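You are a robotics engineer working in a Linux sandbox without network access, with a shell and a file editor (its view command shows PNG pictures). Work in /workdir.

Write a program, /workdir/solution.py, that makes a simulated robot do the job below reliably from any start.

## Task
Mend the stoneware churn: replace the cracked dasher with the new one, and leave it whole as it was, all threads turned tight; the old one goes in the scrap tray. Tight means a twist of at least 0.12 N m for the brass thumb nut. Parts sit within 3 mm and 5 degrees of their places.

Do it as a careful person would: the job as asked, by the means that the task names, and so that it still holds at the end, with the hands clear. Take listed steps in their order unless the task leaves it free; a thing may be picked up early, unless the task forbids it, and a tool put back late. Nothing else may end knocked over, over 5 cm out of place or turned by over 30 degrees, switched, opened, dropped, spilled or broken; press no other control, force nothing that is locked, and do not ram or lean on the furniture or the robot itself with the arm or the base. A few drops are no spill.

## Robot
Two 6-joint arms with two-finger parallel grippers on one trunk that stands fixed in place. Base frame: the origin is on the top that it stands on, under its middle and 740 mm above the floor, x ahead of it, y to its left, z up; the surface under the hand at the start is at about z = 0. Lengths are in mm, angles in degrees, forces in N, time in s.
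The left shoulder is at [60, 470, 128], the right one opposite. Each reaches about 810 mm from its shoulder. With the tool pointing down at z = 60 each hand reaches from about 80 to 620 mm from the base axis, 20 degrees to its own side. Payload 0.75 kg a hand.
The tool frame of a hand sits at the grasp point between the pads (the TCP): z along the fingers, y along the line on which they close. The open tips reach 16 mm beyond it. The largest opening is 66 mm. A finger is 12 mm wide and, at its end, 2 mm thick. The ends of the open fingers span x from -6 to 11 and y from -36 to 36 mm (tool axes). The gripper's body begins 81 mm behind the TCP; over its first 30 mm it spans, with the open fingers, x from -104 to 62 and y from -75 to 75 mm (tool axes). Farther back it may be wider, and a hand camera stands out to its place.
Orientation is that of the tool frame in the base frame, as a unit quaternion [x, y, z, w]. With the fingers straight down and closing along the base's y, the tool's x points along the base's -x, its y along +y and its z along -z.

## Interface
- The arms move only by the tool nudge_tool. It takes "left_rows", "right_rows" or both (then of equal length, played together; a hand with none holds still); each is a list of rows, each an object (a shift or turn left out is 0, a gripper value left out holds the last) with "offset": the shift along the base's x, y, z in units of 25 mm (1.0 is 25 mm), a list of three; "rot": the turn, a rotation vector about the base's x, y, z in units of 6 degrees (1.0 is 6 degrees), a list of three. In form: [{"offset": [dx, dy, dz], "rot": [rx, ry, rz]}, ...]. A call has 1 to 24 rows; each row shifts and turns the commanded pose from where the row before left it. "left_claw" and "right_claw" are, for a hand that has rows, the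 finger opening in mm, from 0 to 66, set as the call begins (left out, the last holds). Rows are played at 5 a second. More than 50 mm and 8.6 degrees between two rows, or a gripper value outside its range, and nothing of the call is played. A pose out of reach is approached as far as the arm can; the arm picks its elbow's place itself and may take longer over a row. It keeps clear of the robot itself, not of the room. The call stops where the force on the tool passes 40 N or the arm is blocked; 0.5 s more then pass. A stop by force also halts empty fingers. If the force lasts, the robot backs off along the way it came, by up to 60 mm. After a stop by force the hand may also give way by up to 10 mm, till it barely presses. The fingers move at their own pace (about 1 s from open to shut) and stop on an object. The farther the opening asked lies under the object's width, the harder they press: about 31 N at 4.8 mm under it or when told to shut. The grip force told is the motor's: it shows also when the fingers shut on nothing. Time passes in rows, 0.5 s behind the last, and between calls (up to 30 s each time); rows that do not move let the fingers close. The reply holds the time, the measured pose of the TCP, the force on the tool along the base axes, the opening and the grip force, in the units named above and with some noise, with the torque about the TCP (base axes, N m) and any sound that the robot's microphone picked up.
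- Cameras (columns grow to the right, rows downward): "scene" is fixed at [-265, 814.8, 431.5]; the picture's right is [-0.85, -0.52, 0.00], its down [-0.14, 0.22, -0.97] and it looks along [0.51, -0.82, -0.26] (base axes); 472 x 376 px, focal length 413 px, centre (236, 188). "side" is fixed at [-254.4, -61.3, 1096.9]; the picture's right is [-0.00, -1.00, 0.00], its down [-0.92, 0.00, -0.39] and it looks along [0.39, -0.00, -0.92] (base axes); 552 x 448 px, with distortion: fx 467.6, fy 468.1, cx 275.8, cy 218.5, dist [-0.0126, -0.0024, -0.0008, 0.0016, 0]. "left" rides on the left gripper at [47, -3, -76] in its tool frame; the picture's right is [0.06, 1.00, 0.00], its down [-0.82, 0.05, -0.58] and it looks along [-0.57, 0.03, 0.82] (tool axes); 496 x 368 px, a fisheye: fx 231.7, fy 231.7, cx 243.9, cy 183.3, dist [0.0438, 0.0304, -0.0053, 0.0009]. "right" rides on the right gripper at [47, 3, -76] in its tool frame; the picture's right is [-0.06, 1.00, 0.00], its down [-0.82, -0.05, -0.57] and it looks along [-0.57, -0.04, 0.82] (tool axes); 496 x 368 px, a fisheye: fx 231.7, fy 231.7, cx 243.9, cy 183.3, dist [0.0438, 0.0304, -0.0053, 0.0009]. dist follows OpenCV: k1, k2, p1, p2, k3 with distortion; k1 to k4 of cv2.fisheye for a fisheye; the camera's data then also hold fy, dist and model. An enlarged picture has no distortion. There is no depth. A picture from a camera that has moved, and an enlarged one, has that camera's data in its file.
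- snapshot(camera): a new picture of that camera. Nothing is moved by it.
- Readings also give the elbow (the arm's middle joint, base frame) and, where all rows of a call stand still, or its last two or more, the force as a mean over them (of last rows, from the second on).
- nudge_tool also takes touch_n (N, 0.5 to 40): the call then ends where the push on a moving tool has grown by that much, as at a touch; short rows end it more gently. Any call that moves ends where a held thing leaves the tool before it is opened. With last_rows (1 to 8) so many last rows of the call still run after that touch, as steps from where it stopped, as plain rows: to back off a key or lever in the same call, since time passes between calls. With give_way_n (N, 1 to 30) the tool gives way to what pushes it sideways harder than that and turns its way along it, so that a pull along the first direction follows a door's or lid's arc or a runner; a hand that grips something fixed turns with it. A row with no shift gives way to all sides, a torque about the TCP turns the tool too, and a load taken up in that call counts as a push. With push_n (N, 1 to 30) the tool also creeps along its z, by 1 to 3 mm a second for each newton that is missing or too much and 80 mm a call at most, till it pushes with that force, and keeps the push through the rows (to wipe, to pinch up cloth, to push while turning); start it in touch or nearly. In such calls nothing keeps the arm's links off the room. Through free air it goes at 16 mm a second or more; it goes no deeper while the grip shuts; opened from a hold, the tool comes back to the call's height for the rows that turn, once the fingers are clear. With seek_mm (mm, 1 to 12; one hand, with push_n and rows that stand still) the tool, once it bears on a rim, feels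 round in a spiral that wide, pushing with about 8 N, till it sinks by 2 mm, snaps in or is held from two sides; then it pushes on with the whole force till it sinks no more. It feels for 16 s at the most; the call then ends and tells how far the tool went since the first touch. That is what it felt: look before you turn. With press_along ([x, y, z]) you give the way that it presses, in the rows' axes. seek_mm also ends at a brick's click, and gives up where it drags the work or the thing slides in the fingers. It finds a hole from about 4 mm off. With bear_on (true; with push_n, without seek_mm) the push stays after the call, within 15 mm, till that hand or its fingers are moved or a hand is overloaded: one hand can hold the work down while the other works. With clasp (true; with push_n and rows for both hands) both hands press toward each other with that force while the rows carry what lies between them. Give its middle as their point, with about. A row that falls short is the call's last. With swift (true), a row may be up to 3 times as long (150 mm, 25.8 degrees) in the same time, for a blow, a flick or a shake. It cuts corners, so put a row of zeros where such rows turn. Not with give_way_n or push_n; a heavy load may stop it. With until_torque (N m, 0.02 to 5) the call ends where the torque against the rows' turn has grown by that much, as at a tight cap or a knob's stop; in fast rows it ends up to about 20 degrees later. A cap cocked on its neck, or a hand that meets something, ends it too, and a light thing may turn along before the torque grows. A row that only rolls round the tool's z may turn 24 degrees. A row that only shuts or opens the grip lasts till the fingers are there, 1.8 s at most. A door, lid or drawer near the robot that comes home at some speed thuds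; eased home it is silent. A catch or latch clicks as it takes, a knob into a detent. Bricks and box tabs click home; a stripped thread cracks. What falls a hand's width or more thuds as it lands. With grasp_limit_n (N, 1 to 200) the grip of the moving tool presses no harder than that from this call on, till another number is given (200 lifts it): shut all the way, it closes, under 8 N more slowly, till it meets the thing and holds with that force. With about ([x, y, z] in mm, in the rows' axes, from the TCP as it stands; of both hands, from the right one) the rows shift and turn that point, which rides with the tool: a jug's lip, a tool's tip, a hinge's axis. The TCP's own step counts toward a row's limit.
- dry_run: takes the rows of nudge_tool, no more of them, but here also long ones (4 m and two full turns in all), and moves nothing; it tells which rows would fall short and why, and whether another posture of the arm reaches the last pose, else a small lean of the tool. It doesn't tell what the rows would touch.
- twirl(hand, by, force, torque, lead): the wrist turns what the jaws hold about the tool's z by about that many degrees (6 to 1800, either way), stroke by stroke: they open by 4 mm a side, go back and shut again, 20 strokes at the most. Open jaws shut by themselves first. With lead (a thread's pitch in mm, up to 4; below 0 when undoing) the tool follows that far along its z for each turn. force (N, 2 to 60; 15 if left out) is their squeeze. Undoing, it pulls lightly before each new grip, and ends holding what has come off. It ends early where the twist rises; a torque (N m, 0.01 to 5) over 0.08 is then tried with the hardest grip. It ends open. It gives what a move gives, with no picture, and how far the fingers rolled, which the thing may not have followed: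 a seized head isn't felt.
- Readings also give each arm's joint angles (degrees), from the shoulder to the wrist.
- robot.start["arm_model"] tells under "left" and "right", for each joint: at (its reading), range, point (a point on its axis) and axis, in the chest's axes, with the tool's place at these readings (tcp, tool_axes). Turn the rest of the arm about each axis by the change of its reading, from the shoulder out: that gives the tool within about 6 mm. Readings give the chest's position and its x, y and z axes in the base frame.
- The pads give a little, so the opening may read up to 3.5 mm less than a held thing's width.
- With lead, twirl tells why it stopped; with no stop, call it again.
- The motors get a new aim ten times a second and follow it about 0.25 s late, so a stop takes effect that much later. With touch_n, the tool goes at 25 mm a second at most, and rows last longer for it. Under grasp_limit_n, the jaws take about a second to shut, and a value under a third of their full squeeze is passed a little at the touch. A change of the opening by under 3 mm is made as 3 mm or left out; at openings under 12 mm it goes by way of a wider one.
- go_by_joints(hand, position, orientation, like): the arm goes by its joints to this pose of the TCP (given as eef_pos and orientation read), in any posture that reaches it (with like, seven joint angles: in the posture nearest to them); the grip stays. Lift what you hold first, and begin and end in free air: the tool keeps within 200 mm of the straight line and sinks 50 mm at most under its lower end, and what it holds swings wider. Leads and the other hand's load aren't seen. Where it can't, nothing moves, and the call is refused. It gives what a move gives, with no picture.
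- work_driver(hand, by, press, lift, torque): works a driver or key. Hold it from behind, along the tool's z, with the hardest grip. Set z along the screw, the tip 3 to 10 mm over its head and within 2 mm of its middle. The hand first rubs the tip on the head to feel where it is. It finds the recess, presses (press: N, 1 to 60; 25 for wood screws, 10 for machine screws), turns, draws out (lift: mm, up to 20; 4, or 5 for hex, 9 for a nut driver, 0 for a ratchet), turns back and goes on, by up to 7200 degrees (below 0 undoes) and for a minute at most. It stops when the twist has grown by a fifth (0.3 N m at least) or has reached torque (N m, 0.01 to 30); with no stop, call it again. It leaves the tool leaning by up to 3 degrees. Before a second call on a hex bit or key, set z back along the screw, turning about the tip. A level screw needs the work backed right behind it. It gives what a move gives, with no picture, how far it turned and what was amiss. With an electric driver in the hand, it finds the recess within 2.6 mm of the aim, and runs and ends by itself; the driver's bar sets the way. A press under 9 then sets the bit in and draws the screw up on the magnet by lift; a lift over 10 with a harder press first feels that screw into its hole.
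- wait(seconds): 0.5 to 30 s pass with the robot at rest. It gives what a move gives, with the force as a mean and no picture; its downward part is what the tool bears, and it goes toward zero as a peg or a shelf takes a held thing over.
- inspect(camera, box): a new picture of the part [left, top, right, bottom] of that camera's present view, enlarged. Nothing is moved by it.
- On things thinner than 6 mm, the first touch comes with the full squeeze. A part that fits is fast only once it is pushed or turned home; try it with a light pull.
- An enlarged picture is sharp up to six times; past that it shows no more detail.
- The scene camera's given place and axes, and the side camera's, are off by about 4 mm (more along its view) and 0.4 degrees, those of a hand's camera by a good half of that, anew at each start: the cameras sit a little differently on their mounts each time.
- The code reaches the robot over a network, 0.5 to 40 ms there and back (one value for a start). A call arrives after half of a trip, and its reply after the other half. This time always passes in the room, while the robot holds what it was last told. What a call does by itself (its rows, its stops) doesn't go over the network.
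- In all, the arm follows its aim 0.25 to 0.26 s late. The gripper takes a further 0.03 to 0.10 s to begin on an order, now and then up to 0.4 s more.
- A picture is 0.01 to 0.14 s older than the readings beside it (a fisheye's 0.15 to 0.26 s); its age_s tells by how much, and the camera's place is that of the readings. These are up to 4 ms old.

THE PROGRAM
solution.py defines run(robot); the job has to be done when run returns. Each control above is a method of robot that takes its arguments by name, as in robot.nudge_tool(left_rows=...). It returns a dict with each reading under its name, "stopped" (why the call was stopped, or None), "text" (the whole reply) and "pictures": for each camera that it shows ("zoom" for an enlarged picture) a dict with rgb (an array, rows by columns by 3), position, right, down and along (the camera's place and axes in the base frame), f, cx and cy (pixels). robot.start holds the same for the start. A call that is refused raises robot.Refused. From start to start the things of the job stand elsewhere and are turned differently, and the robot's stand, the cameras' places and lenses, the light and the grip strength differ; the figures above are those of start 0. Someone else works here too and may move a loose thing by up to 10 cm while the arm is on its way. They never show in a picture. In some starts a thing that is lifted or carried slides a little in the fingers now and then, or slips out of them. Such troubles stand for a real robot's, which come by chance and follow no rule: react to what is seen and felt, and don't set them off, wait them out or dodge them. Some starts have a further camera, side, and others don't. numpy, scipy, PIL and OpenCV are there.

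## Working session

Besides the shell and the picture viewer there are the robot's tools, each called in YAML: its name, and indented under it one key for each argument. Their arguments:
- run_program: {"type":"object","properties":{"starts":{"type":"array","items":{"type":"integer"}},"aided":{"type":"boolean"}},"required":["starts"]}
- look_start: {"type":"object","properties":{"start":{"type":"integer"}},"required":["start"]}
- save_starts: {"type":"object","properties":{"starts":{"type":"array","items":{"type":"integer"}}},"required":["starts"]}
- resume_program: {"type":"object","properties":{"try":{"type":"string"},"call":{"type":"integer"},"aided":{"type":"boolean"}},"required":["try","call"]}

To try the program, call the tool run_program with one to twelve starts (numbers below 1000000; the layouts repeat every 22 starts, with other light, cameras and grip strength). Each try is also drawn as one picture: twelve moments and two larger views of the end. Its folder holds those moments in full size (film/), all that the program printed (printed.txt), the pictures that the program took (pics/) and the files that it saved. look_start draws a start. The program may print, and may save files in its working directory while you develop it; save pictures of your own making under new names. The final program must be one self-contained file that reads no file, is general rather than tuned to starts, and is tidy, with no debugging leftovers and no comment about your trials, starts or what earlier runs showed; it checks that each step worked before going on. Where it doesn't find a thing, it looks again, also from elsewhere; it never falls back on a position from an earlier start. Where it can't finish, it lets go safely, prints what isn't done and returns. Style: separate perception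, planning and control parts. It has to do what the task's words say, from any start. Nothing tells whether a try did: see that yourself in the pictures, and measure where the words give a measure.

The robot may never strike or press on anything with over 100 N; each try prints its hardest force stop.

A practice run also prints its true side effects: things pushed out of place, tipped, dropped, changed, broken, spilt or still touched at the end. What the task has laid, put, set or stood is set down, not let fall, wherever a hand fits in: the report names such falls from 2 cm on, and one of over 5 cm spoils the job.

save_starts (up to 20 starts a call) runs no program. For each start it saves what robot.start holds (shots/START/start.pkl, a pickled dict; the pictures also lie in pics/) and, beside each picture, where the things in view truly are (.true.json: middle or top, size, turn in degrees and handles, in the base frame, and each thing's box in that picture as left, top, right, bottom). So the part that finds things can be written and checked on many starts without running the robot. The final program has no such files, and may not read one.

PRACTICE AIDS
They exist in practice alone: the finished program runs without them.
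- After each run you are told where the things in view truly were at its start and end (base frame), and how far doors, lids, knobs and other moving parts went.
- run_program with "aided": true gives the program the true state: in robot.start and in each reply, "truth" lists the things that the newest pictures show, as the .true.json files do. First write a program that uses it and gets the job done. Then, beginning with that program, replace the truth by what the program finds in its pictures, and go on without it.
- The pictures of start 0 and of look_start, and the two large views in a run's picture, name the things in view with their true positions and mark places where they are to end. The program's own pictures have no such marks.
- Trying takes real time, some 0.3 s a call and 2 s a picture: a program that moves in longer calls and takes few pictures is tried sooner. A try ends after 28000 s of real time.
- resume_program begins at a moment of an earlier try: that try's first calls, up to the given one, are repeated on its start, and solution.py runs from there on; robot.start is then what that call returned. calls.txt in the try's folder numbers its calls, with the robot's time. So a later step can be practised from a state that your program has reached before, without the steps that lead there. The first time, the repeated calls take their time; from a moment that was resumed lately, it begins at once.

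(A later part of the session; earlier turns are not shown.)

```bash
cd /workdir; ls dev dev/src runs; wc -l dev/src/*; cat dev/src/10_geometry.py dev/src/20_shapes.py dev/src/25_parts.py
```

```text
dev:
__pycache__
ba.py
ba2.py
build.py
core.py
e2.py
err1.py
geo1.py
geo2.pkl
geo2.py
geo3.py
geo4.py
geo5.py
geo6.py
kin.pkl
kin.py
lay.py
lib0.py
src
tape.py
vis.py
x1.py
x2.py
x3.py
xlib.py

dev/src:
10_geometry.py
20_shapes.py
25_parts.py
30_estimate.py
50_plan.py
60_control.py

runs:
003_start0
004_start0
005_start0
006_start0
006_start15
006_start9
007_start9
008_start9
009_start0
009_start9
010_start0
010_start9
011_start0
   89 dev/src/10_geometry.py
  205 dev/src/20_shapes.py
   32 dev/src/25_parts.py
  128 dev/src/30_estimate.py
   41 dev/src/50_plan.py
   81 dev/src/60_control.py
  576 total
"""Replace the cracked dasher of the stoneware churn.

Lengths are in mm and angles in degrees; a pose is a 4 x 4 matrix.
"""
import cv2
import numpy as np
from scipy.spatial.transform import Rotation

UP = np.array([0.0, 0.0, 1.0])


class Trouble(Exception):
    """A step that did not work."""


# ============================================================================
# Geometry
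# ============================================================================

def frame(place=(0, 0, 0), axes=np.eye(3)):
    T = np.eye(4)
    T[:3, :3], T[:3, 3] = axes, place
    return T


def turn(rotation_vector):
    return cv2.Rodrigues(np.radians(np.asarray(rotation_vector, float)))[0]


def turn_of(axes):
    return Rotation.from_matrix(axes).as_rotvec(degrees=True)


def upright(x=0.0, y=0.0, z=0.0, yaw=0.0):
    return frame((x, y, z), turn((0, 0, yaw)))


def raised(T, height):
    return upright(z=height) @ T


def inv(T):
    return frame(-T[:3, :3].T @ T[:3, 3], T[:3, :3].T)


def apply(T, points):
    return np.asarray(points, float) @ T[:3, :3].T + T[:3, 3]


def exp6(change):
    return frame(change[:3], turn(change[3:]))


def log6(T):
    return np.r_[T[:3, 3], turn_of(T[:3, :3])]


def norm(v):
    return np.linalg.norm(v, axis=-1)


def unit(v):
    v = np.asarray(v, float)
    return v / (norm(v)[..., None] + 1e-12)


def wrap(angle, period=360.0):
    return (angle + period / 2) % period - period / 2


def bearing(v):
    return np.degrees(np.arctan2(v[1], v[0]))


def yaw_of(T):
    return bearing(T[:2, 0])


def tilt_of(T):
    return np.degrees(np.arccos(np.clip(T[2, 2], -1, 1)))


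def ring(radius, count, phase=0.0):
    angles = np.radians(phase + np.arange(count) * 360.0 / count)
    return radius * np.c_[np.cos(angles), np.sin(angles)]


def rect(x0, x1, y0, y1):
    return np.array([(x0, y0), (x1, y0), (x1, y1), (x0, y1)], float)
# ============================================================================
# Perception: shapes, and fitting them to the edges in a picture
# ============================================================================

class Shape:
    """A body as samples along its edges, and as convex solids that hide what lies behind them."""

    def __init__(self):
        self.edges = np.zeros((0, 15))  # point, tangent, normals and widths of the two faces, weight
        self.tubes = np.zeros((0, 5))   # point on an upright axis, radius, side
        self.solids = []                # half-spaces: normal, offset

    def _edge(self, points, tangent, normal_a, normal_b, width_a, width_b, weight):
        columns = (points, tangent, normal_a, normal_b, [width_a, width_b, weight])
        self.edges = np.vstack([self.edges, np.hstack([np.broadcast_to(c, points.shape) for c in columns])])

    def lathe(self, profile, at=(0, 0), count=48, rungs=4, weights=None):
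        """A turned body. The profile of (radius, height) runs outwards, up, inwards and down a bore."""
        profile = np.array(profile, float)
        out, middle = np.c_[ring(1, count, 180 / count), np.zeros(count)], np.r_[at, 0.0]
        steps = np.diff(profile, axis=0)
        normals = [(step[1] * out - step[0] * UP) / norm(step) for step in steps]
        for i, weight in enumerate(weights or [1] * (len(profile) - 2)):
            if weight:
                points = middle + profile[i + 1, 0] * out + profile[i + 1, 1] * UP
                self._edge(points, np.cross(UP, out), normals[i], normals[i + 1], *norm(steps[i:i + 2]), weight)
        for (r0, z0), (r1, z1) in zip(profile, profile[1:]):
            if z1 <= z0:
                continue
            if abs(r1 - r0) < 0.2 * (z1 - z0):
                for k in (np.arange(rungs) + 0.5) / max(rungs, 1):
                    rung = [*at, z0 + k * (z1 - z0), r0 + k * (r1 - r0)]
                    self.tubes = np.vstack([self.tubes, rung + [1], rung + [-1]])
            faces = unit(np.c_[ring(z1 - z0, 24), np.full(24, r0 - r1)])
            feet = middle + np.c_[ring(0.99 * r0, 24), np.full(24, z0)]
            self.solids.append(np.vstack([np.c_[faces, (faces * feet).sum(1)], [0, 0, 1, z1], [0, 0, -1, -z0]]))
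        return self

    def prism(self, polygon, z0, z1, along=6, up=2, top=1, bottom=1):
        """An upright prism on a convex, anticlockwise polygon."""
        corners = np.c_[polygon, np.zeros(len(polygon))]
        sides = np.roll(corners, -1, 0) - corners
        lengths, normals = norm(sides), unit(np.cross(sides, UP))
        counts = zip(np.broadcast_to(along, len(corners)), np.broadcast_to(up, len(corners)))
        for i, (n, m) in enumerate(counts):
            for z, sign, weight in ((z1, 1, top), (z0, -1, bottom)):
                if weight and n:
                    points = corners[i] + spread(n) * sides[i] + z * UP
                    self._edge(points, unit(sides[i]), normals[i], sign * UP, z1 - z0, lengths[i - 1], weight)
            if m:
                points = corners[i] + (z0 + spread(m) * (z1 - z0)) * UP
                self._edge(points, UP, normals[i - 1], normals[i], lengths[i - 1], lengths[i], 1)
        self.solids.append(np.vstack([np.c_[normals, (normals * corners).sum(1)], [0, 0, 1, z1], [0, 0, -1, -z0]]))
        return self

    def wedge(self, near, far, around, lengthwise):
        """A convex body between two quadrilaterals, sampled round the near one and along its length."""
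        near, far = np.array(near, float), np.array(far, float)
        middle = np.vstack([near, far]).mean(0)

        def plane(p, q, r):
            normal = unit(np.cross(q - p, r - p))
            normal *= np.sign(normal @ (p - middle))
            return np.r_[normal, normal @ p]

        sides = [plane(near[i], near[(i + 1) % 4], far[i]) for i in range(4)]
        cap = plane(*near[:3])
        for i in range(4):
            for end, face, n in ((near[(i + 1) % 4], cap, around[i]), (far[i], sides[i - 1], lengthwise[i])):
                if n:
                    self._edge(near[i] + spread(n) * (end - near[i]), unit(end - near[i]), face[:3], sides[i][:3], 0, 0, 1)
        self.solids.append(np.array(sides + [cap, plane(*far[:3])]))
        return self

    def add(self, other, T=np.eye(4)):
        edges, tubes = other.edges.copy(), other.tubes.copy()
        edges[:, :3], tubes[:, :3] = apply(T, edges[:, :3]), apply(T, tubes[:, :3])
        for k in (3, 6, 9):
            edges[:, k:k + 3] = edges[:, k:k + 3] @ T[:3, :3].T
        self.edges, self.tubes = np.vstack([self.edges, edges]), np.vstack([self.tubes, tubes])
        self.solids += other.placed(T)
        return self

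    def placed(self, T):
        """The solids, moved to the pose T."""
        turned = [solid[:, :3] @ T[:3, :3].T for solid in self.solids]
        return [np.c_[n, solid[:, 3] + n @ T[:3, 3]] for n, solid in zip(turned, self.solids)]

    def outline(self, eye, focal):
        """All samples as seen from the eye: points, tangents and weights (0 where no edge shows)."""
        e, u = self.edges, self.tubes
        ray = eye - e[:, :3]
        a, b = (unit(ray) * e[:, 6:9]).sum(1), (unit(ray) * e[:, 9:12]).sum(1)
        crease = np.minimum(a * e[:, 12], b * e[:, 13]) * focal / norm(ray) > 3
        away = eye[:2] - u[:, :2]
        angle = np.arctan2(away[:, 1], away[:, 0]) + u[:, 4] * np.arccos(np.minimum(u[:, 3] / (norm(away) + 1e-6), 1))
        grazed = u[:, :3] + u[:, 3:4] * np.c_[np.cos(angle), np.sin(angle), np.zeros(len(u))]
        return (np.vstack([e[:, :3], grazed]), np.vstack([e[:, 3:6], np.tile(UP, (len(u), 1))]),
                np.r_[e[:, 14] * ((a * b < 0) + 0.5 * crease), norm(away) > 1.3 * u[:, 3]])


def spread(count):
    return ((np.arange(count) + 0.5) / count)[:, None]


def hidden(points, eye, solids, grow=0.0):
    """Which points have one of the solids between them and the eye."""
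    result = np.zeros(len(points), bool)
    for solid in solids:
        gap = solid[:, 3] + grow - points @ solid[:, :3].T
        rate = (eye - points) @ solid[:, :3].T
        share = gap / np.where(np.abs(rate) < 1e-9, 1e-9, rate)
        enter = np.where(rate < -1e-9, share, 0).max(1)
        leave = np.where(rate >= -1e-9, share, 1).min(1)
        result |= np.maximum(enter, 0) < np.minimum(leave, 1)
    return result


class View:
    """A picture with its lens; its methods take points in the camera's frame."""

    def __init__(self, picture):
        self.rgb = np.asarray(picture["rgb"])
        self.size = np.array(self.rgb.shape[1::-1])
        axes = np.array([picture["right"], picture["down"], picture["along"]], float).T
        self.pose = frame(picture["position"], Rotation.from_matrix(axes).as_matrix())
        self.focal = np.array([picture["f"], picture.get("fy", picture["f"])], float)
        self.centre = np.array([picture["cx"], picture["cy"]], float) - 0.5
        self.fisheye, self.dist = picture.get("model") == "fisheye", picture.get("dist")
        self.smooth = cv2.GaussianBlur(self.rgb.astype(np.float32), (0, 0), 0.7)

    def pixels(self, points):
        if self.fisheye:
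            r = norm(points[..., :2]) + 1e-9
            angle = np.minimum(np.arctan2(r, points[..., 2]), 1.6)
            flat = points[..., :2] * (angle * np.polyval([*self.dist[::-1], 1], angle ** 2) / r)[..., None]
        else:
            flat = points[..., :2] / np.maximum(points[..., 2:], 1e-3)
            if self.dist is not None:
                flat = flat * np.polyval([*self.dist[1::-1], 1], np.minimum(norm(flat) ** 2, 2))[..., None]
        return flat * self.focal + self.centre

    def inside(self, pixels, margin=0):
        return ((pixels >= margin) & (pixels <= self.size - 1 - margin)).all(-1)

    def visible(self, shape, T, blockers):
        """The samples of a shape that show: points, pixels, normals in the picture, and weights."""
        eye = inv(T)[:3, 3]
        points, tangents, weights = shape.outline(eye, self.focal[0])
        ahead = apply(T, points)
        pixels = self.pixels(ahead)
        keep = np.flatnonzero((weights > 0) & self.inside(pixels, 3) & (ahead[:, 2] > 5))
        keep = keep[~hidden(points[keep], eye, shape.solids, -0.15)]
        keep = keep[~hidden(ahead[keep], np.zeros(3), blockers)]
        step = self.pixels(apply(T, points[keep] + 0.5 * tangents[keep])) - pixels[keep]
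        return points[keep], pixels[keep], unit(np.c_[-step[:, 1], step[:, 0]]), weights[keep]

    def edges_near(self, pixels, normals, reach):
        """Offset and strength of the likeliest edge along each normal."""
        offsets = np.arange(-reach - 1, reach + 1.01, 0.5)
        lines = pixels[:, None] + offsets[None, :, None] * normals[:, None]
        across = (normals[:, ::-1] * [1, -1])[:, None]
        profile = sum(cv2.remap(self.smooth, (lines + k * across).astype(np.float32), None, cv2.INTER_LINEAR,
                                borderMode=cv2.BORDER_REPLICATE) for k in (-1.5, 0, 1.5)) / 3
        slope, offsets = norm(profile[:, 2:] - profile[:, :-2]), offsets[1:-1]
        peak = (slope[:, 1:-1] >= slope[:, :-2]) & (slope[:, 1:-1] > slope[:, 2:])
        score = peak * np.sqrt(slope[:, 1:-1]) * np.exp(-0.5 * (offsets[1:-1] / (0.7 * reach)) ** 2)
        best, rows = score.argmax(1) + 1, np.arange(len(pixels))
        a, b, c = (slope[rows, best + k] for k in (-1, 0, 1))
        found = score.max(1) > 0
        return found * (offsets[best] + 0.25 * (a - c) / np.minimum(a - 2 * b + c, -1e-6)), found * b

    def fit(self, shape, guess, doubt, blockers=()):
        """Fit a shape, starting at a guessed pose with the covariance doubt.

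        Gives the pose, its covariance, and the share of the outline that lies on edges.
        """
        def slopes(T, points, normals):
            moved = [self.pixels(apply(T @ step, points)) for step in SMALL_STEPS]
            return ((np.array(moved) - self.pixels(apply(T, points))) * normals).sum(2).T / SMALL_STEP

        T, prior, reach, rounds = guess, np.linalg.inv(doubt), None, 0
        while rounds < 3:
            points, pixels, normals, weights = self.visible(shape, T, blockers)
            if len(points) < 10:
                return guess, doubt, 0.0
            J = slopes(T, points, normals)
            if reach is None:
                reach = np.clip(2 + 2 * np.sqrt(((J @ doubt) * J).sum(1).mean()), 4, 30)
            offsets, strength = self.edges_near(pixels, normals, round(reach))
            targets = pixels + offsets[:, None] * normals
            for k in range(4):
                miss = ((self.pixels(apply(T, points)) - targets) * normals).sum(1)
                tolerance = max(0.5, reach / (3 + 1.5 * k))
                trust = weights * np.clip((strength - 3) / 12, 0, 1) / (1 + (miss / tolerance) ** 2) ** 1.5
                information = (J.T * trust) @ J + prior
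                T = T @ exp6(-np.linalg.solve(information, (J.T * trust) @ miss + prior @ log6(inv(guess) @ T)))
            reach = max(2.0, 0.72 * reach)
            rounds += reach == 2
        matched = (np.abs(miss) < 1.0) & (strength > 5)
        return T, np.linalg.inv(information), weights @ matched / weights.sum()


SMALL_STEP = 0.01
SMALL_STEPS = [exp6(SMALL_STEP * step) for step in np.eye(6)]
# ============================================================================
# Perception: the parts, each with its origin on its axis, at its foot
# ============================================================================

def fingers(opening):
    shape = Shape()
    for side in (-1, 1):
        inner, root = opening / 2, opening / 2 + 3.5
        tip = [(x, side * y, 16) for x, y in rect(-1.85, 8.2, inner, inner + 1.6)]
        shape.wedge(tip, [(x, side * y, -20) for x, y in rect(-14.8, 15.2, root, root + 14.4)], [6, 1, 6, 0], [16, 0, 16, 0])
    return shape


def finger_shadow(opening):
    """The fingers with a margin, as things that hide others."""
    shape = Shape()
    for side in (-1, 1):
        inner = opening / 2 - 1.5
        tip = [(x, side * y, 17.5) for x, y in rect(-3.5, 9.5, inner, inner + 5)]
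        shape.wedge(tip, [(x, side * y, -60) for x, y in rect(-31, 25, inner, inner + 38)], [0] * 4, [0] * 4)
    return shape


CROCK = (Shape().prism(rect(-90, 90, -80, 80), 0, 15.1, along=14, up=0, bottom=0)
         .lathe([(0, 15), (63, 15), (63, 106), (0, 106)], weights=[0, 0], rungs=0))
LID = (Shape().lathe([(0, 6), (66, 6), (66, 14.9), (62.9, 17.8), (23, 17.8)], count=90, rungs=0)
       .lathe([(30, 17.8), (23, 17.8), (23, 26.8), (22, 27.8), (11, 27.8)], count=40, rungs=0, weights=[0.5, 1, 1]))
CRANK = (Shape().lathe([(0, 0), (17, 0), (17, 12.3), (8, 12.3)], count=36, rungs=3)
         .prism(rect(14, 63, -6.6, 6.6), 4, 9, along=[8, 2, 8, 0], up=0)
         .lathe([(0, 11), (8.8, 11), (8.8, 40), (0, 40)], at=(56, 0), weights=[0, 0], rungs=5))
NUT = Shape().lathe([(0, 0), (13.3, 0), (13.3, 11), (12.5, 12), (3.3, 12), (3.3, 8)], count=32, rungs=0, weights=[0, 0, 1, 0.5])
CHURN = Shape().add(CROCK).add(LID, upright(z=100)).add(CRANK, frame((0, 0, 129), turn((0, 2.8, 0)))).add(NUT, upright(z=142))
```

```bash
cd /workdir; cat dev/src/30_estimate.py dev/src/50_plan.py dev/src/60_control.py
```

```text
# ============================================================================
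# Perception: where the hands and the things truly are
# ============================================================================

class Linkage:
    """The joints of one arm, found in closed form from the pose of its tool."""

    def __init__(self, start, hand):
        model = start["arm_model"][hand]
        chest = frame(start["chest position"], np.array(start["chest axes"], float).T)
        points = apply(chest, list(model["point"]) + [model["tcp"]])
        self.shoulder = points[1]
        self.upper, self.fore, self.hand = norm(np.diff(points[1::2], axis=0))

    def wrist(self, T):
        return T[:3, 3] - self.hand * T[:3, 2]

    def joints(self, T):
        """A point on each joint's axis, and the axes."""
        wrist = self.wrist(T)
        span = wrist - self.shoulder
        length = min(norm(span), self.upper + self.fore - 1)
        across = unit(np.cross(UP, span))
        along = (length ** 2 + self.upper ** 2 - self.fore ** 2) / (2 * length)
        elbow = self.shoulder + along * unit(span) + np.sqrt(self.upper ** 2 - along ** 2) * np.cross(unit(span), across)
        fore = unit(wrist - elbow)
        return ([self.shoulder, self.shoulder, elbow, wrist, wrist, wrist],
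                [UP, across, across, fore, unit(np.cross(fore, T[:3, 2])), T[:3, 2]])

    def bent(self, T, offsets):
        """Where the tool is if the joints are off their readings by these angles."""
        result = np.eye(4)
        for point, axis, offset in zip(*self.joints(T), offsets):
            axes = turn(axis * offset)
            result = result @ frame(point - axes @ point, axes)
        return result @ T


class World:
    """A Kalman filter over the errors of both arms and the poses of the things that stand about.

    Each arm has six joint offsets, a shift of its readings, and the pose of its camera on the tool.
    Each thing has a pose. All are kept as changes to a reference.
    """
    ARM_DOUBT = [1.5, 1.5, 1.5, 2.0, 2.0, 4.0, 1.0, 1.0, 1.0]
    MOUNT_DOUBT = [0.25, 0.25, 0.4, 0.1, 0.1, 0.1]

    def __init__(self, start):
        self.links = {hand: Linkage(start, hand) for hand in HANDS}
        self.state, self.doubt = np.zeros(0), np.zeros((0, 0))
        self.slots, self.reference = {}, {}

    def enter(self, name, reference, deviations):
        """Add an entry to the filter, or begin it anew."""
        if name not in self.slots:
            self.slots[name] = np.arange(len(deviations)) + len(self.state)
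            self.state = np.pad(self.state, (0, len(deviations)))
            self.doubt = np.pad(self.doubt, (0, len(deviations)))
        slot = self.slots[name]
        self.reference[name], self.state[slot] = reference, 0
        self.doubt[slot, :] = self.doubt[:, slot] = 0
        self.doubt[slot, slot] = np.square(deviations)

    def enter_arm(self, hand, mount):
        self.enter(hand, None, self.ARM_DOUBT)
        self.enter(hand + " camera", mount, self.MOUNT_DOUBT)

    def pose(self, name, state=None):
        return self.reference[name] @ exp6((self.state if state is None else state)[self.slots[name]])

    def tool(self, hand, reading, state=None):
        """The true pose of a tool whose pose is read."""
        errors = (self.state if state is None else state)[self.slots[hand]]
        return frame(errors[6:]) @ self.links[hand].bent(reading, errors[:6])

    def reading_at(self, hand, goal):
        """The pose that is read when the tool truly is at the goal."""
        reading = goal
        for _ in range(4):
            reading = reading @ inv(self.tool(hand, reading)) @ goal
        return reading

    def camera(self, hand, reading, state=None):
        return self.tool(hand, reading, state) @ self.pose(hand + " camera", state)

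    def expect(self, hand, reading, name):
        """The pose of a thing in a hand's camera, and its derivative by the state."""
        def relative(state):
            return inv(self.camera(hand, reading, state)) @ self.pose(name, state)

        T = relative(self.state)
        slopes = np.zeros((6, len(self.state)))
        for i in np.concatenate([self.slots[key] for key in (hand, hand + " camera", name)]):
            state = self.state.copy()
            state[i] += SMALL_STEP
            slopes[:, i] = log6(inv(T) @ relative(state)) / SMALL_STEP
        return T, slopes

    def observe(self, hand, reading, name, shape, view, blockers, needed):
        """Fit a thing in a hand's picture and, if enough of its outline matches, learn from it."""
        saved = self.state.copy()
        for final in (False, True):
            guess, slopes = self.expect(hand, reading, name)
            doubt = slopes @ self.doubt @ slopes.T + model_doubt(shape, guess)
            T, left, match = view.fit(shape, guess, doubt, blockers)
            change = log6(inv(guess) @ T)
            gain = self.doubt @ slopes.T @ np.linalg.inv(doubt)
            self.state = self.state + gain @ change
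            if match >= needed and (final or norm(change) < 2):
                self.doubt = self.doubt - gain @ (doubt - left) @ gain.T
                return match
        self.state = saved
        return match


def model_doubt(shape, T):
    """What the filter leaves unexplained in a pose: most along the line of sight, and for small things."""
    points = shape.edges[:, :3]
    middle, size = points.mean(0), np.sqrt(points.var(0).sum())
    sight = inv(T)[:3, 3] - middle
    doubt = np.diag(np.square([0.15] * 3 + [0.04 + 3 / size] * 3))
    doubt[:3, :3] += np.outer(sight, sight) * (0.1 / size) ** 2
    lever = np.eye(6)
    lever[:3, 3:] = np.radians(np.cross(np.eye(3), middle))
    return lever @ doubt @ lever.T


HANDS = ("left", "right")
# ============================================================================
# Planning
# ============================================================================

FLIP = np.diag([1.0, -1.0, -1.0])


def hand_at(place, heading, lean=0.0):
    """A tool pose with the camera towards the heading, leaning its back that way by the given angle."""
    return frame(place, turn((0, 0, heading)) @ turn((0, lean, 0)) @ FLIP)


def polar(link, T):
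    """A tool pose as seen from the shoulder: bearing, radius, height, two leans and the roll."""
    span = T[:3, 3] - link.shoulder
    swing = bearing(span)
    angles = Rotation.from_matrix(turn((0, 0, -swing - 180)) @ T[:3, :3] @ FLIP).as_euler("YXZ", degrees=True)
    return np.r_[swing, norm(span[:2]), T[2, 3], angles]


def from_polar(link, p):
    axes = turn((0, 0, p[0] + 180)) @ Rotation.from_euler("YXZ", p[3:], degrees=True).as_matrix() @ FLIP
    return frame(np.r_[link.shoulder[:2] + ring(p[1], 1, p[0])[0], p[2]], axes)


def between(A, B, share):
    return frame(A[:3, 3] + share * (B[:3, 3] - A[:3, 3]), turn(share * turn_of(B[:3, :3] @ A[:3, :3].T)) @ A[:3, :3])


def line(A, B, step=25.0, swing=6.0):
    count = int(max(norm(B[:3, 3] - A[:3, 3]) / step, norm(turn_of(B[:3, :3] @ A[:3, :3].T)) / swing)) + 1
    return [between(A, B, (k + 1) / count) for k in range(count)]


def arc(link, A, B, step=30.0, swing=7.0):
    """Poses from A to B that swing round the shoulder and keep the wrist within its range."""
    a, b = polar(link, A), polar(link, B)
    d = b - a
    length = norm([np.radians(d[0]) * max(a[1], b[1]), d[1], d[2]])
    count = int(max(length / step, (abs(d[0] + d[5]) + norm(d[3:5])) / swing)) + 1
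    return [from_polar(link, a + d * (k + 1) / count) for k in range(count)]
# ============================================================================
# Control
# ============================================================================

class Arm:
    """One arm, moved in true poses.

    Every order is a change from where the tool is read to be, so repeating it works off sag and friction.
    """

    def __init__(self, robot, world, hand):
        self.robot, self.world, self.hand = robot, world, hand
        self.link, self.reply = world.links[hand], robot.start
        self.aim = self.reading[:3, :3]
        if self.aim[2, 2] < -0.999:
            self.aim = hand_at((0, 0, 0), yaw_of(self.aim))[:3, :3]
        view = View(robot.start["pictures"][hand])
        told = inv(view.pose) @ self.reading
        T, _, _ = view.fit(fingers(self.opening), told, np.diag(np.square([3, 3, 3, 0.25, 0.25, 0.25])))
        world.enter_arm(hand, inv(T))

    @property
    def reading(self):
        axes = Rotation.from_quat(self.reply[self.hand + "_orientation"]).as_matrix()
        return frame(self.reply[self.hand + "_eef_pos"], axes)

    @property
    def pose(self):
        return self.world.tool(self.hand, self.reading)

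    @property
    def camera(self):
        return self.world.camera(self.hand, self.reading)

    @property
    def opening(self):
        return self.reply[self.hand + "_opening"]

    def play(self, rows, claw=None, **options):
        if claw is not None:
            options[self.hand + "_claw"] = float(claw)
        for first in range(0, len(rows), 24):
            self.reply = self.robot.nudge_tool(**{self.hand + "_rows": rows[first:first + 24]}, **options)
            if self.reply["stopped"]:
                self.aim = self.reading[:3, :3]
                return False
            for row in rows[first:first + 24]:
                self.aim = turn(6 * np.array(row.get("rot", (0, 0, 0)))) @ self.aim
        return True

    def roll(self, angle, step=22.0, rest=0, **options):
        """Turn the last joint alone; seen from above, a positive angle is anticlockwise."""
        count = int(abs(angle) / step) + 1
        return self.play([{"rot": (self.aim[:, 2] * -angle / count / 6).tolist()}] * count + [{}] * rest, **options)

    def follow(self, poses, rest=0, **options):
        """Move through true poses. Tells whether the move ran to its end."""
        readings = [self.reading] + [self.world.reading_at(self.hand, T) for T in poses]
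        rows = [{"offset": ((B[:3, 3] - A[:3, 3]) / 25).tolist(), "rot": (turn_of(B[:3, :3] @ A[:3, :3].T) / 6).tolist()}
                for A, B in zip(readings, readings[1:])]
        return self.play(rows + [{}] * rest, **options)

    def move(self, goal, step=25.0, **options):
        return self.follow(line(self.pose, goal, step), **options)

    def swing(self, goal, **options):
        return self.follow(arc(self.link, self.pose, goal), **options)

    def picture(self, points=None):
        """A new picture from the hand's camera, enlarged round some points of its frame."""
        if points is None:
            return View(self.robot.snapshot(camera=self.hand)["pictures"][self.hand])
        wide = View(self.robot.start["pictures"][self.hand])
        pixels = wide.pixels(points)
        low, high = np.clip([pixels.min(0) - 10, pixels.max(0) + 10], 0, wide.size)
        if not 20 < (high - low).min() <= (high - low).max() < 240:
            return self.picture()
        return View(self.robot.inspect(camera=self.hand, box=np.r_[low, high].tolist())["pictures"]["zoom"])

    def shadow(self):
        return finger_shadow(self.opening).placed(inv(self.world.pose(self.hand + " camera")))
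```

```bash
cd /workdir; cat dev/build.py dev/xlib.py dev/tape.py dev/x3.py
```

```text
import sys,glob
# build.py [extra files...] -> /workdir/solution.py
parts=[open(f).read().strip('\n') for f in sorted(glob.glob('/workdir/dev/src/*.py'))]
parts+=[open(f).read().strip('\n') for f in sys.argv[1:]]
open('/workdir/solution.py','w').write('\n\n\n'.join(parts)+'\n')
open('/workdir/dev/core.py','w').write('\n\n\n'.join(open(f).read().strip('\n') for f in sorted(glob.glob('/workdir/dev/src/*.py')))+'\n')
# ---- experiment helpers ----
import pickle
np.set_printoptions(precision=2,suppress=True,linewidth=220)
LOG=open('log.txt','w');REC=[]
def log(*a): print(*a,file=LOG,flush=True)
def draw(view,items,blockers=(),sc=2):
    im=cv2.resize(view.rgb,None,fx=sc,fy=sc,interpolation=cv2.INTER_CUBIC)
    for shape,T in items:
        P,uv,n,w=view.visible(shape,T,blockers)
        if not len(P):continue
        off,st=view.edges_near(uv,n,2)
        for q,o,s in zip(uv,off,st):
            cv2.circle(im,tuple(np.round(((q+.5)*sc-.5)*8).astype(int)),10,(0,0,255) if abs(o)<1 and s>5 else (255,0,255),-1,cv2.LINE_AA,3)
    return im
def truth(reply,name):
    for t in reply.get('truth',[]):
        if t['name']==name:return t
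def st(a,tag,goal=None):
    L=a.reply;h=a.hand;T=a.pose
    log('%3d'%a.robot.n,'%-9s'%tag,'%6.1f'%L['t'],'p',T[:3,3],'' if goal is None else 'err %s %s'%(T[:3,3]-goal[:3,3],turn_of(T[:3,:3]@goal[:3,:3].T)),'F',np.round(L[h+'_force']),'T',np.round(L[h+'_wrist_torque'],2),'op',L[h+'_opening'],L[h+'_grip_force'],L['stopped'] or '')
def rec(a,tag,v,**k):
    REC.append(dict(tag=tag,rgb=v.rgb,pic=v.pic,cam=a.camera,tool=a.pose,mount=a.world.pose(a.hand+' camera'),reading=a.reading,op=a.opening,hand=a.hand,truth=a.reply.get('truth'),**k))
    pickle.dump(REC,open('data.pkl','wb'))
_vi=View.__init__
def _vinit(s,p): _vi(s,p);s.pic=p
View.__init__=_vinit
def see(a,name,shape,block=(),needed=0.5,tag=None):
    w=a.world;G=inv(a.camera)@w.pose(name)
    v=a.picture(apply(G,shape.edges[:,:3]));bl=a.shadow()+[s for sh,T in block for s in sh.placed(inv(a.camera)@T)]
    q=w.observe(a.hand,a.reading,name,shape,v,bl,needed);G2=inv(a.camera)@w.pose(name)
    log('see',name,'q %.2f'%q,'inn',log6(inv(G)@G2),'pose',log6(w.pose(name)),'dq',w.state[w.slots[a.hand]])
    rec(a,tag or name,v,T=G2)
    cv2.imwrite('fit%02d.png'%len(REC),draw(v,[(shape,G2)],bl)[:,:,::-1])
def shot(a,tag,P=None,rad=30):
    v=a.picture(None if P is None else apply(inv(a.camera),P)+np.c_[ring(rad,8),np.zeros(8)]);rec(a,tag,v)
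def servo(a,goal,n=4,tol=0.7,tag='servo'):
    for i in range(n):
        a.move(goal);st(a,tag,goal)
        if norm(a.pose[:3,3]-goal[:3,3])<tol:break
def glide(a,goal,step=5,tag='glide',maxn=60):
    """stepwise along z to goal, xy corrected"""
    for i in range(maxn):
        z=a.pose[2,3]-goal[2,3]
        if abs(z)<0.6:break
        g=raised(goal,z-np.clip(z,-step,step))
        ok=a.move(g,step=6);st(a,tag,goal)
        if not ok:break
# ---- record / replay ----
import os,pickle,json
def _pack(r):
    r=dict(r)
    if r.get('pictures'): r['pictures']={k:{**p,'rgb':cv2.imencode('.png',np.ascontiguousarray(p['rgb']))[1]} for k,p in r['pictures'].items()}
    return r
def _unpack(r):
    r=dict(r)
    if r.get('pictures'): r['pictures']={k:{**p,'rgb':cv2.imdecode(p['rgb'],1)} for k,p in r['pictures'].items()}
    return r
def read_tape(path):
    out=[]
    with open(path,'rb') as f:
        while True:
            try: out.append(pickle.load(f))
            except EOFError: return out
class TapeEnd(BaseException): pass
class Tape:
    def __init__(s,robot,src=None,upto=None):
        s.robot=robot;s.old=[];s.n=0
        s.Refused=getattr(robot,'Refused',KeyError)
        if robot is not None and os.path.exists('/workdir/dev/resume.txt') and robot.start.get('t',1)>0.5:
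            src,upto=open('/workdir/dev/resume.txt').read().split();upto=int(upto)
        if src: s.old=read_tape(f'/workdir/runs/{src}/tape.pkl')[:None if upto is None else upto+1]
        s.f=open('tape.pkl','wb') if robot is not None else None
        s.start=_unpack(s.old[0][2]) if s.old else robot.start
        s.save('start',{},s.start)
    def save(s,name,kw,r):
        if s.f: pickle.dump((name,kw,_pack(r)),s.f);s.f.flush()
    def __getattr__(s,name):
        def call(**kw):
            s.n+=1
            if s.n<len(s.old):
                assert s.old[s.n][0]==name,(s.n,name,s.old[s.n][0])
                r=_unpack(s.old[s.n][2])
            elif s.robot is None: raise TapeEnd()
            else: r=getattr(s.robot,name)(**kw)
            s.save(name,kw,r)
            return r
        return call
_run=run
def run(robot):
    global TAPE
    TAPE=Tape(robot)
    _run(TAPE)
def tr(a,*names):
    for nm in names:
        n=truth(a.reply,nm);log('      ',nm,n and (n['centre'],n['size'],n['yaw'],n['tilt'],n['foot_top_z']))
def views(a,tag,P,z,rad,heads=(0,70,-70),lean=0,back=0):
    h0=bearing(a.link.shoulder[:2]-np.array(P[:2]))
    for dh in heads:
        g=hand_at(np.r_[np.array(P[:2])+ring(back,1,h0+dh)[0],z],h0+dh,lean);a.swing(g,rest=2);st(a,'view',g);shot(a,tag,P,rad)
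def take(a,g,op,lift,tag,first=3):
    a.swing(raised(g,50),claw=op);glide(a,g,10)
    a.play([{}]*2,claw=0);st(a,'grip',g);shot(a,tag+' grip')
    glide(a,raised(g,10),first,'up');glide(a,raised(g,lift),12,'up');a.play([{}]*2);shot(a,tag+' held')
def put(a,xy,z,op,tag,head=0):
    h0=bearing(a.link.shoulder[:2]-np.array(xy))
    g=hand_at([*xy,z],h0+head);a.swing(hand_at([*xy,a.pose[2,3]],h0+head));a.move(raised(g,30));st(a,'over',g);glide(a,raised(g,6),12);glide(a,raised(g,-1),3,maxn=4)
    a.play([{}]*2,claw=op);st(a,'open',g);a.move(raised(g,60))
    return g
def run(robot):
    w=World(robot.start);arms={h:Arm(robot,w,h) for h in HANDS}
    ch=truth(robot.start,'stoneware churn');c=np.array(ch['centre'][:2])
    a=arms['left' if c[1]>0 else 'right']
    w.enter('churn',upright(*c,0,ch['yaw']),[1,1,.1,.05,.05,1])
    back=a.link.shoulder[:2]-c;h0=bearing(back);u=np.r_[unit(back),0]
    for dh,off,z,lean in((0,20,250,0),(-70,0,225,0),(-150,0,205,0)):
        g=hand_at(np.r_[c,z]+off*u,h0+dh,lean);a.swing(g,rest=2,claw=40);st(a,'look',g)
        see(a,'churn',CHURN)
    C=w.pose('churn');c=C[:2,3]
    g=hand_at([*c,163.5],h0-150);glide(a,g,8)
    for i in range(8):
        a.play([{}],claw=10);st(a,'grip',g)
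        a.roll(300);st(a,'turn',g);tr(a,'brass thumb nut','red churn crank')
        if i==7:break
        a.play([{}],claw=36)
        a.roll(-300);g=raised(g,.83);st(a,'back',g)
        a.move(g);st(a,'centre',g)
    g=hand_at([*c,g[2,3]],h0+150)
    glide(a,raised(g,10),3,'up');a.move(raised(g,40),rest=2);shot(a,'nut held',[*c,175],45)
    g=put(a,(420,560),20.5,40,'nut');tr(a,'brass thumb nut')
    views(a,'nut',(420,560,6),60,22,(0,60));views(a,'nut',(420,560,6),50,22,(0,),30,30)
    a.move(raised(a.pose,170))
    views(a,'nonut',(*c,145),200,50,(0,90,-90,150));tr(a,'red churn crank','stoneware churn')
    k=truth(a.reply,'red churn crank');hd=h0+wrap(k['yaw']-h0,180)
    take(a,hand_at([*c,147.5],hd),48,50,'crank');tr(a,'red churn crank')
    put(a,(300,560),18.5,48,'crank');tr(a,'red churn crank')
    views(a,'crank',(300,560,10),85,65,(0,80,-80,155));views(a,'crank',(300,560,10),60,65,(75,-75),35,40)
    a.move(raised(a.pose,170))
    views(a,'nocrank',(*c,140),190,30,(0,80));views(a,'nocrank',(*c,135),180,30,(0,),25,30);tr(a,'wooden churn lid','cracked dasher')
    take(a,hand_at([*c,136],h0),62,75,'lid');tr(a,'wooden churn lid')
    put(a,(330,400),36,62,'lid');tr(a,'wooden churn lid')
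    views(a,'lid',(330,400,15),110,75,(0,80));views(a,'lid',(330,400,15),60,75,(0,),30,50)
    a.move(raised(a.pose,170))
    views(a,'nolid',(*c,110),200,75,(0,60,-60));views(a,'nolid',(*c,120),185,40,(0,),25,30);tr(a,'cracked dasher')
    take(a,hand_at([*c,128],h0),40,140,'dasher');tr(a,'cracked dasher','stoneware churn')
    put(a,(480,400),98,40,'dasher');tr(a,'cracked dasher')
    views(a,'old',(480,400,60),165,70,(0,60,-60));views(a,'old',(480,400,60),150,70,(0,),30,50)
    a.move(raised(a.pose,100))
    views(a,'empty',(*c,100),210,80,(0,80,-80));views(a,'rod',(*c,140),190,25,(0,80));views(a,'rod',(*c,130),185,45,(0,),25,30)
    log(a.reply['truth'])
```

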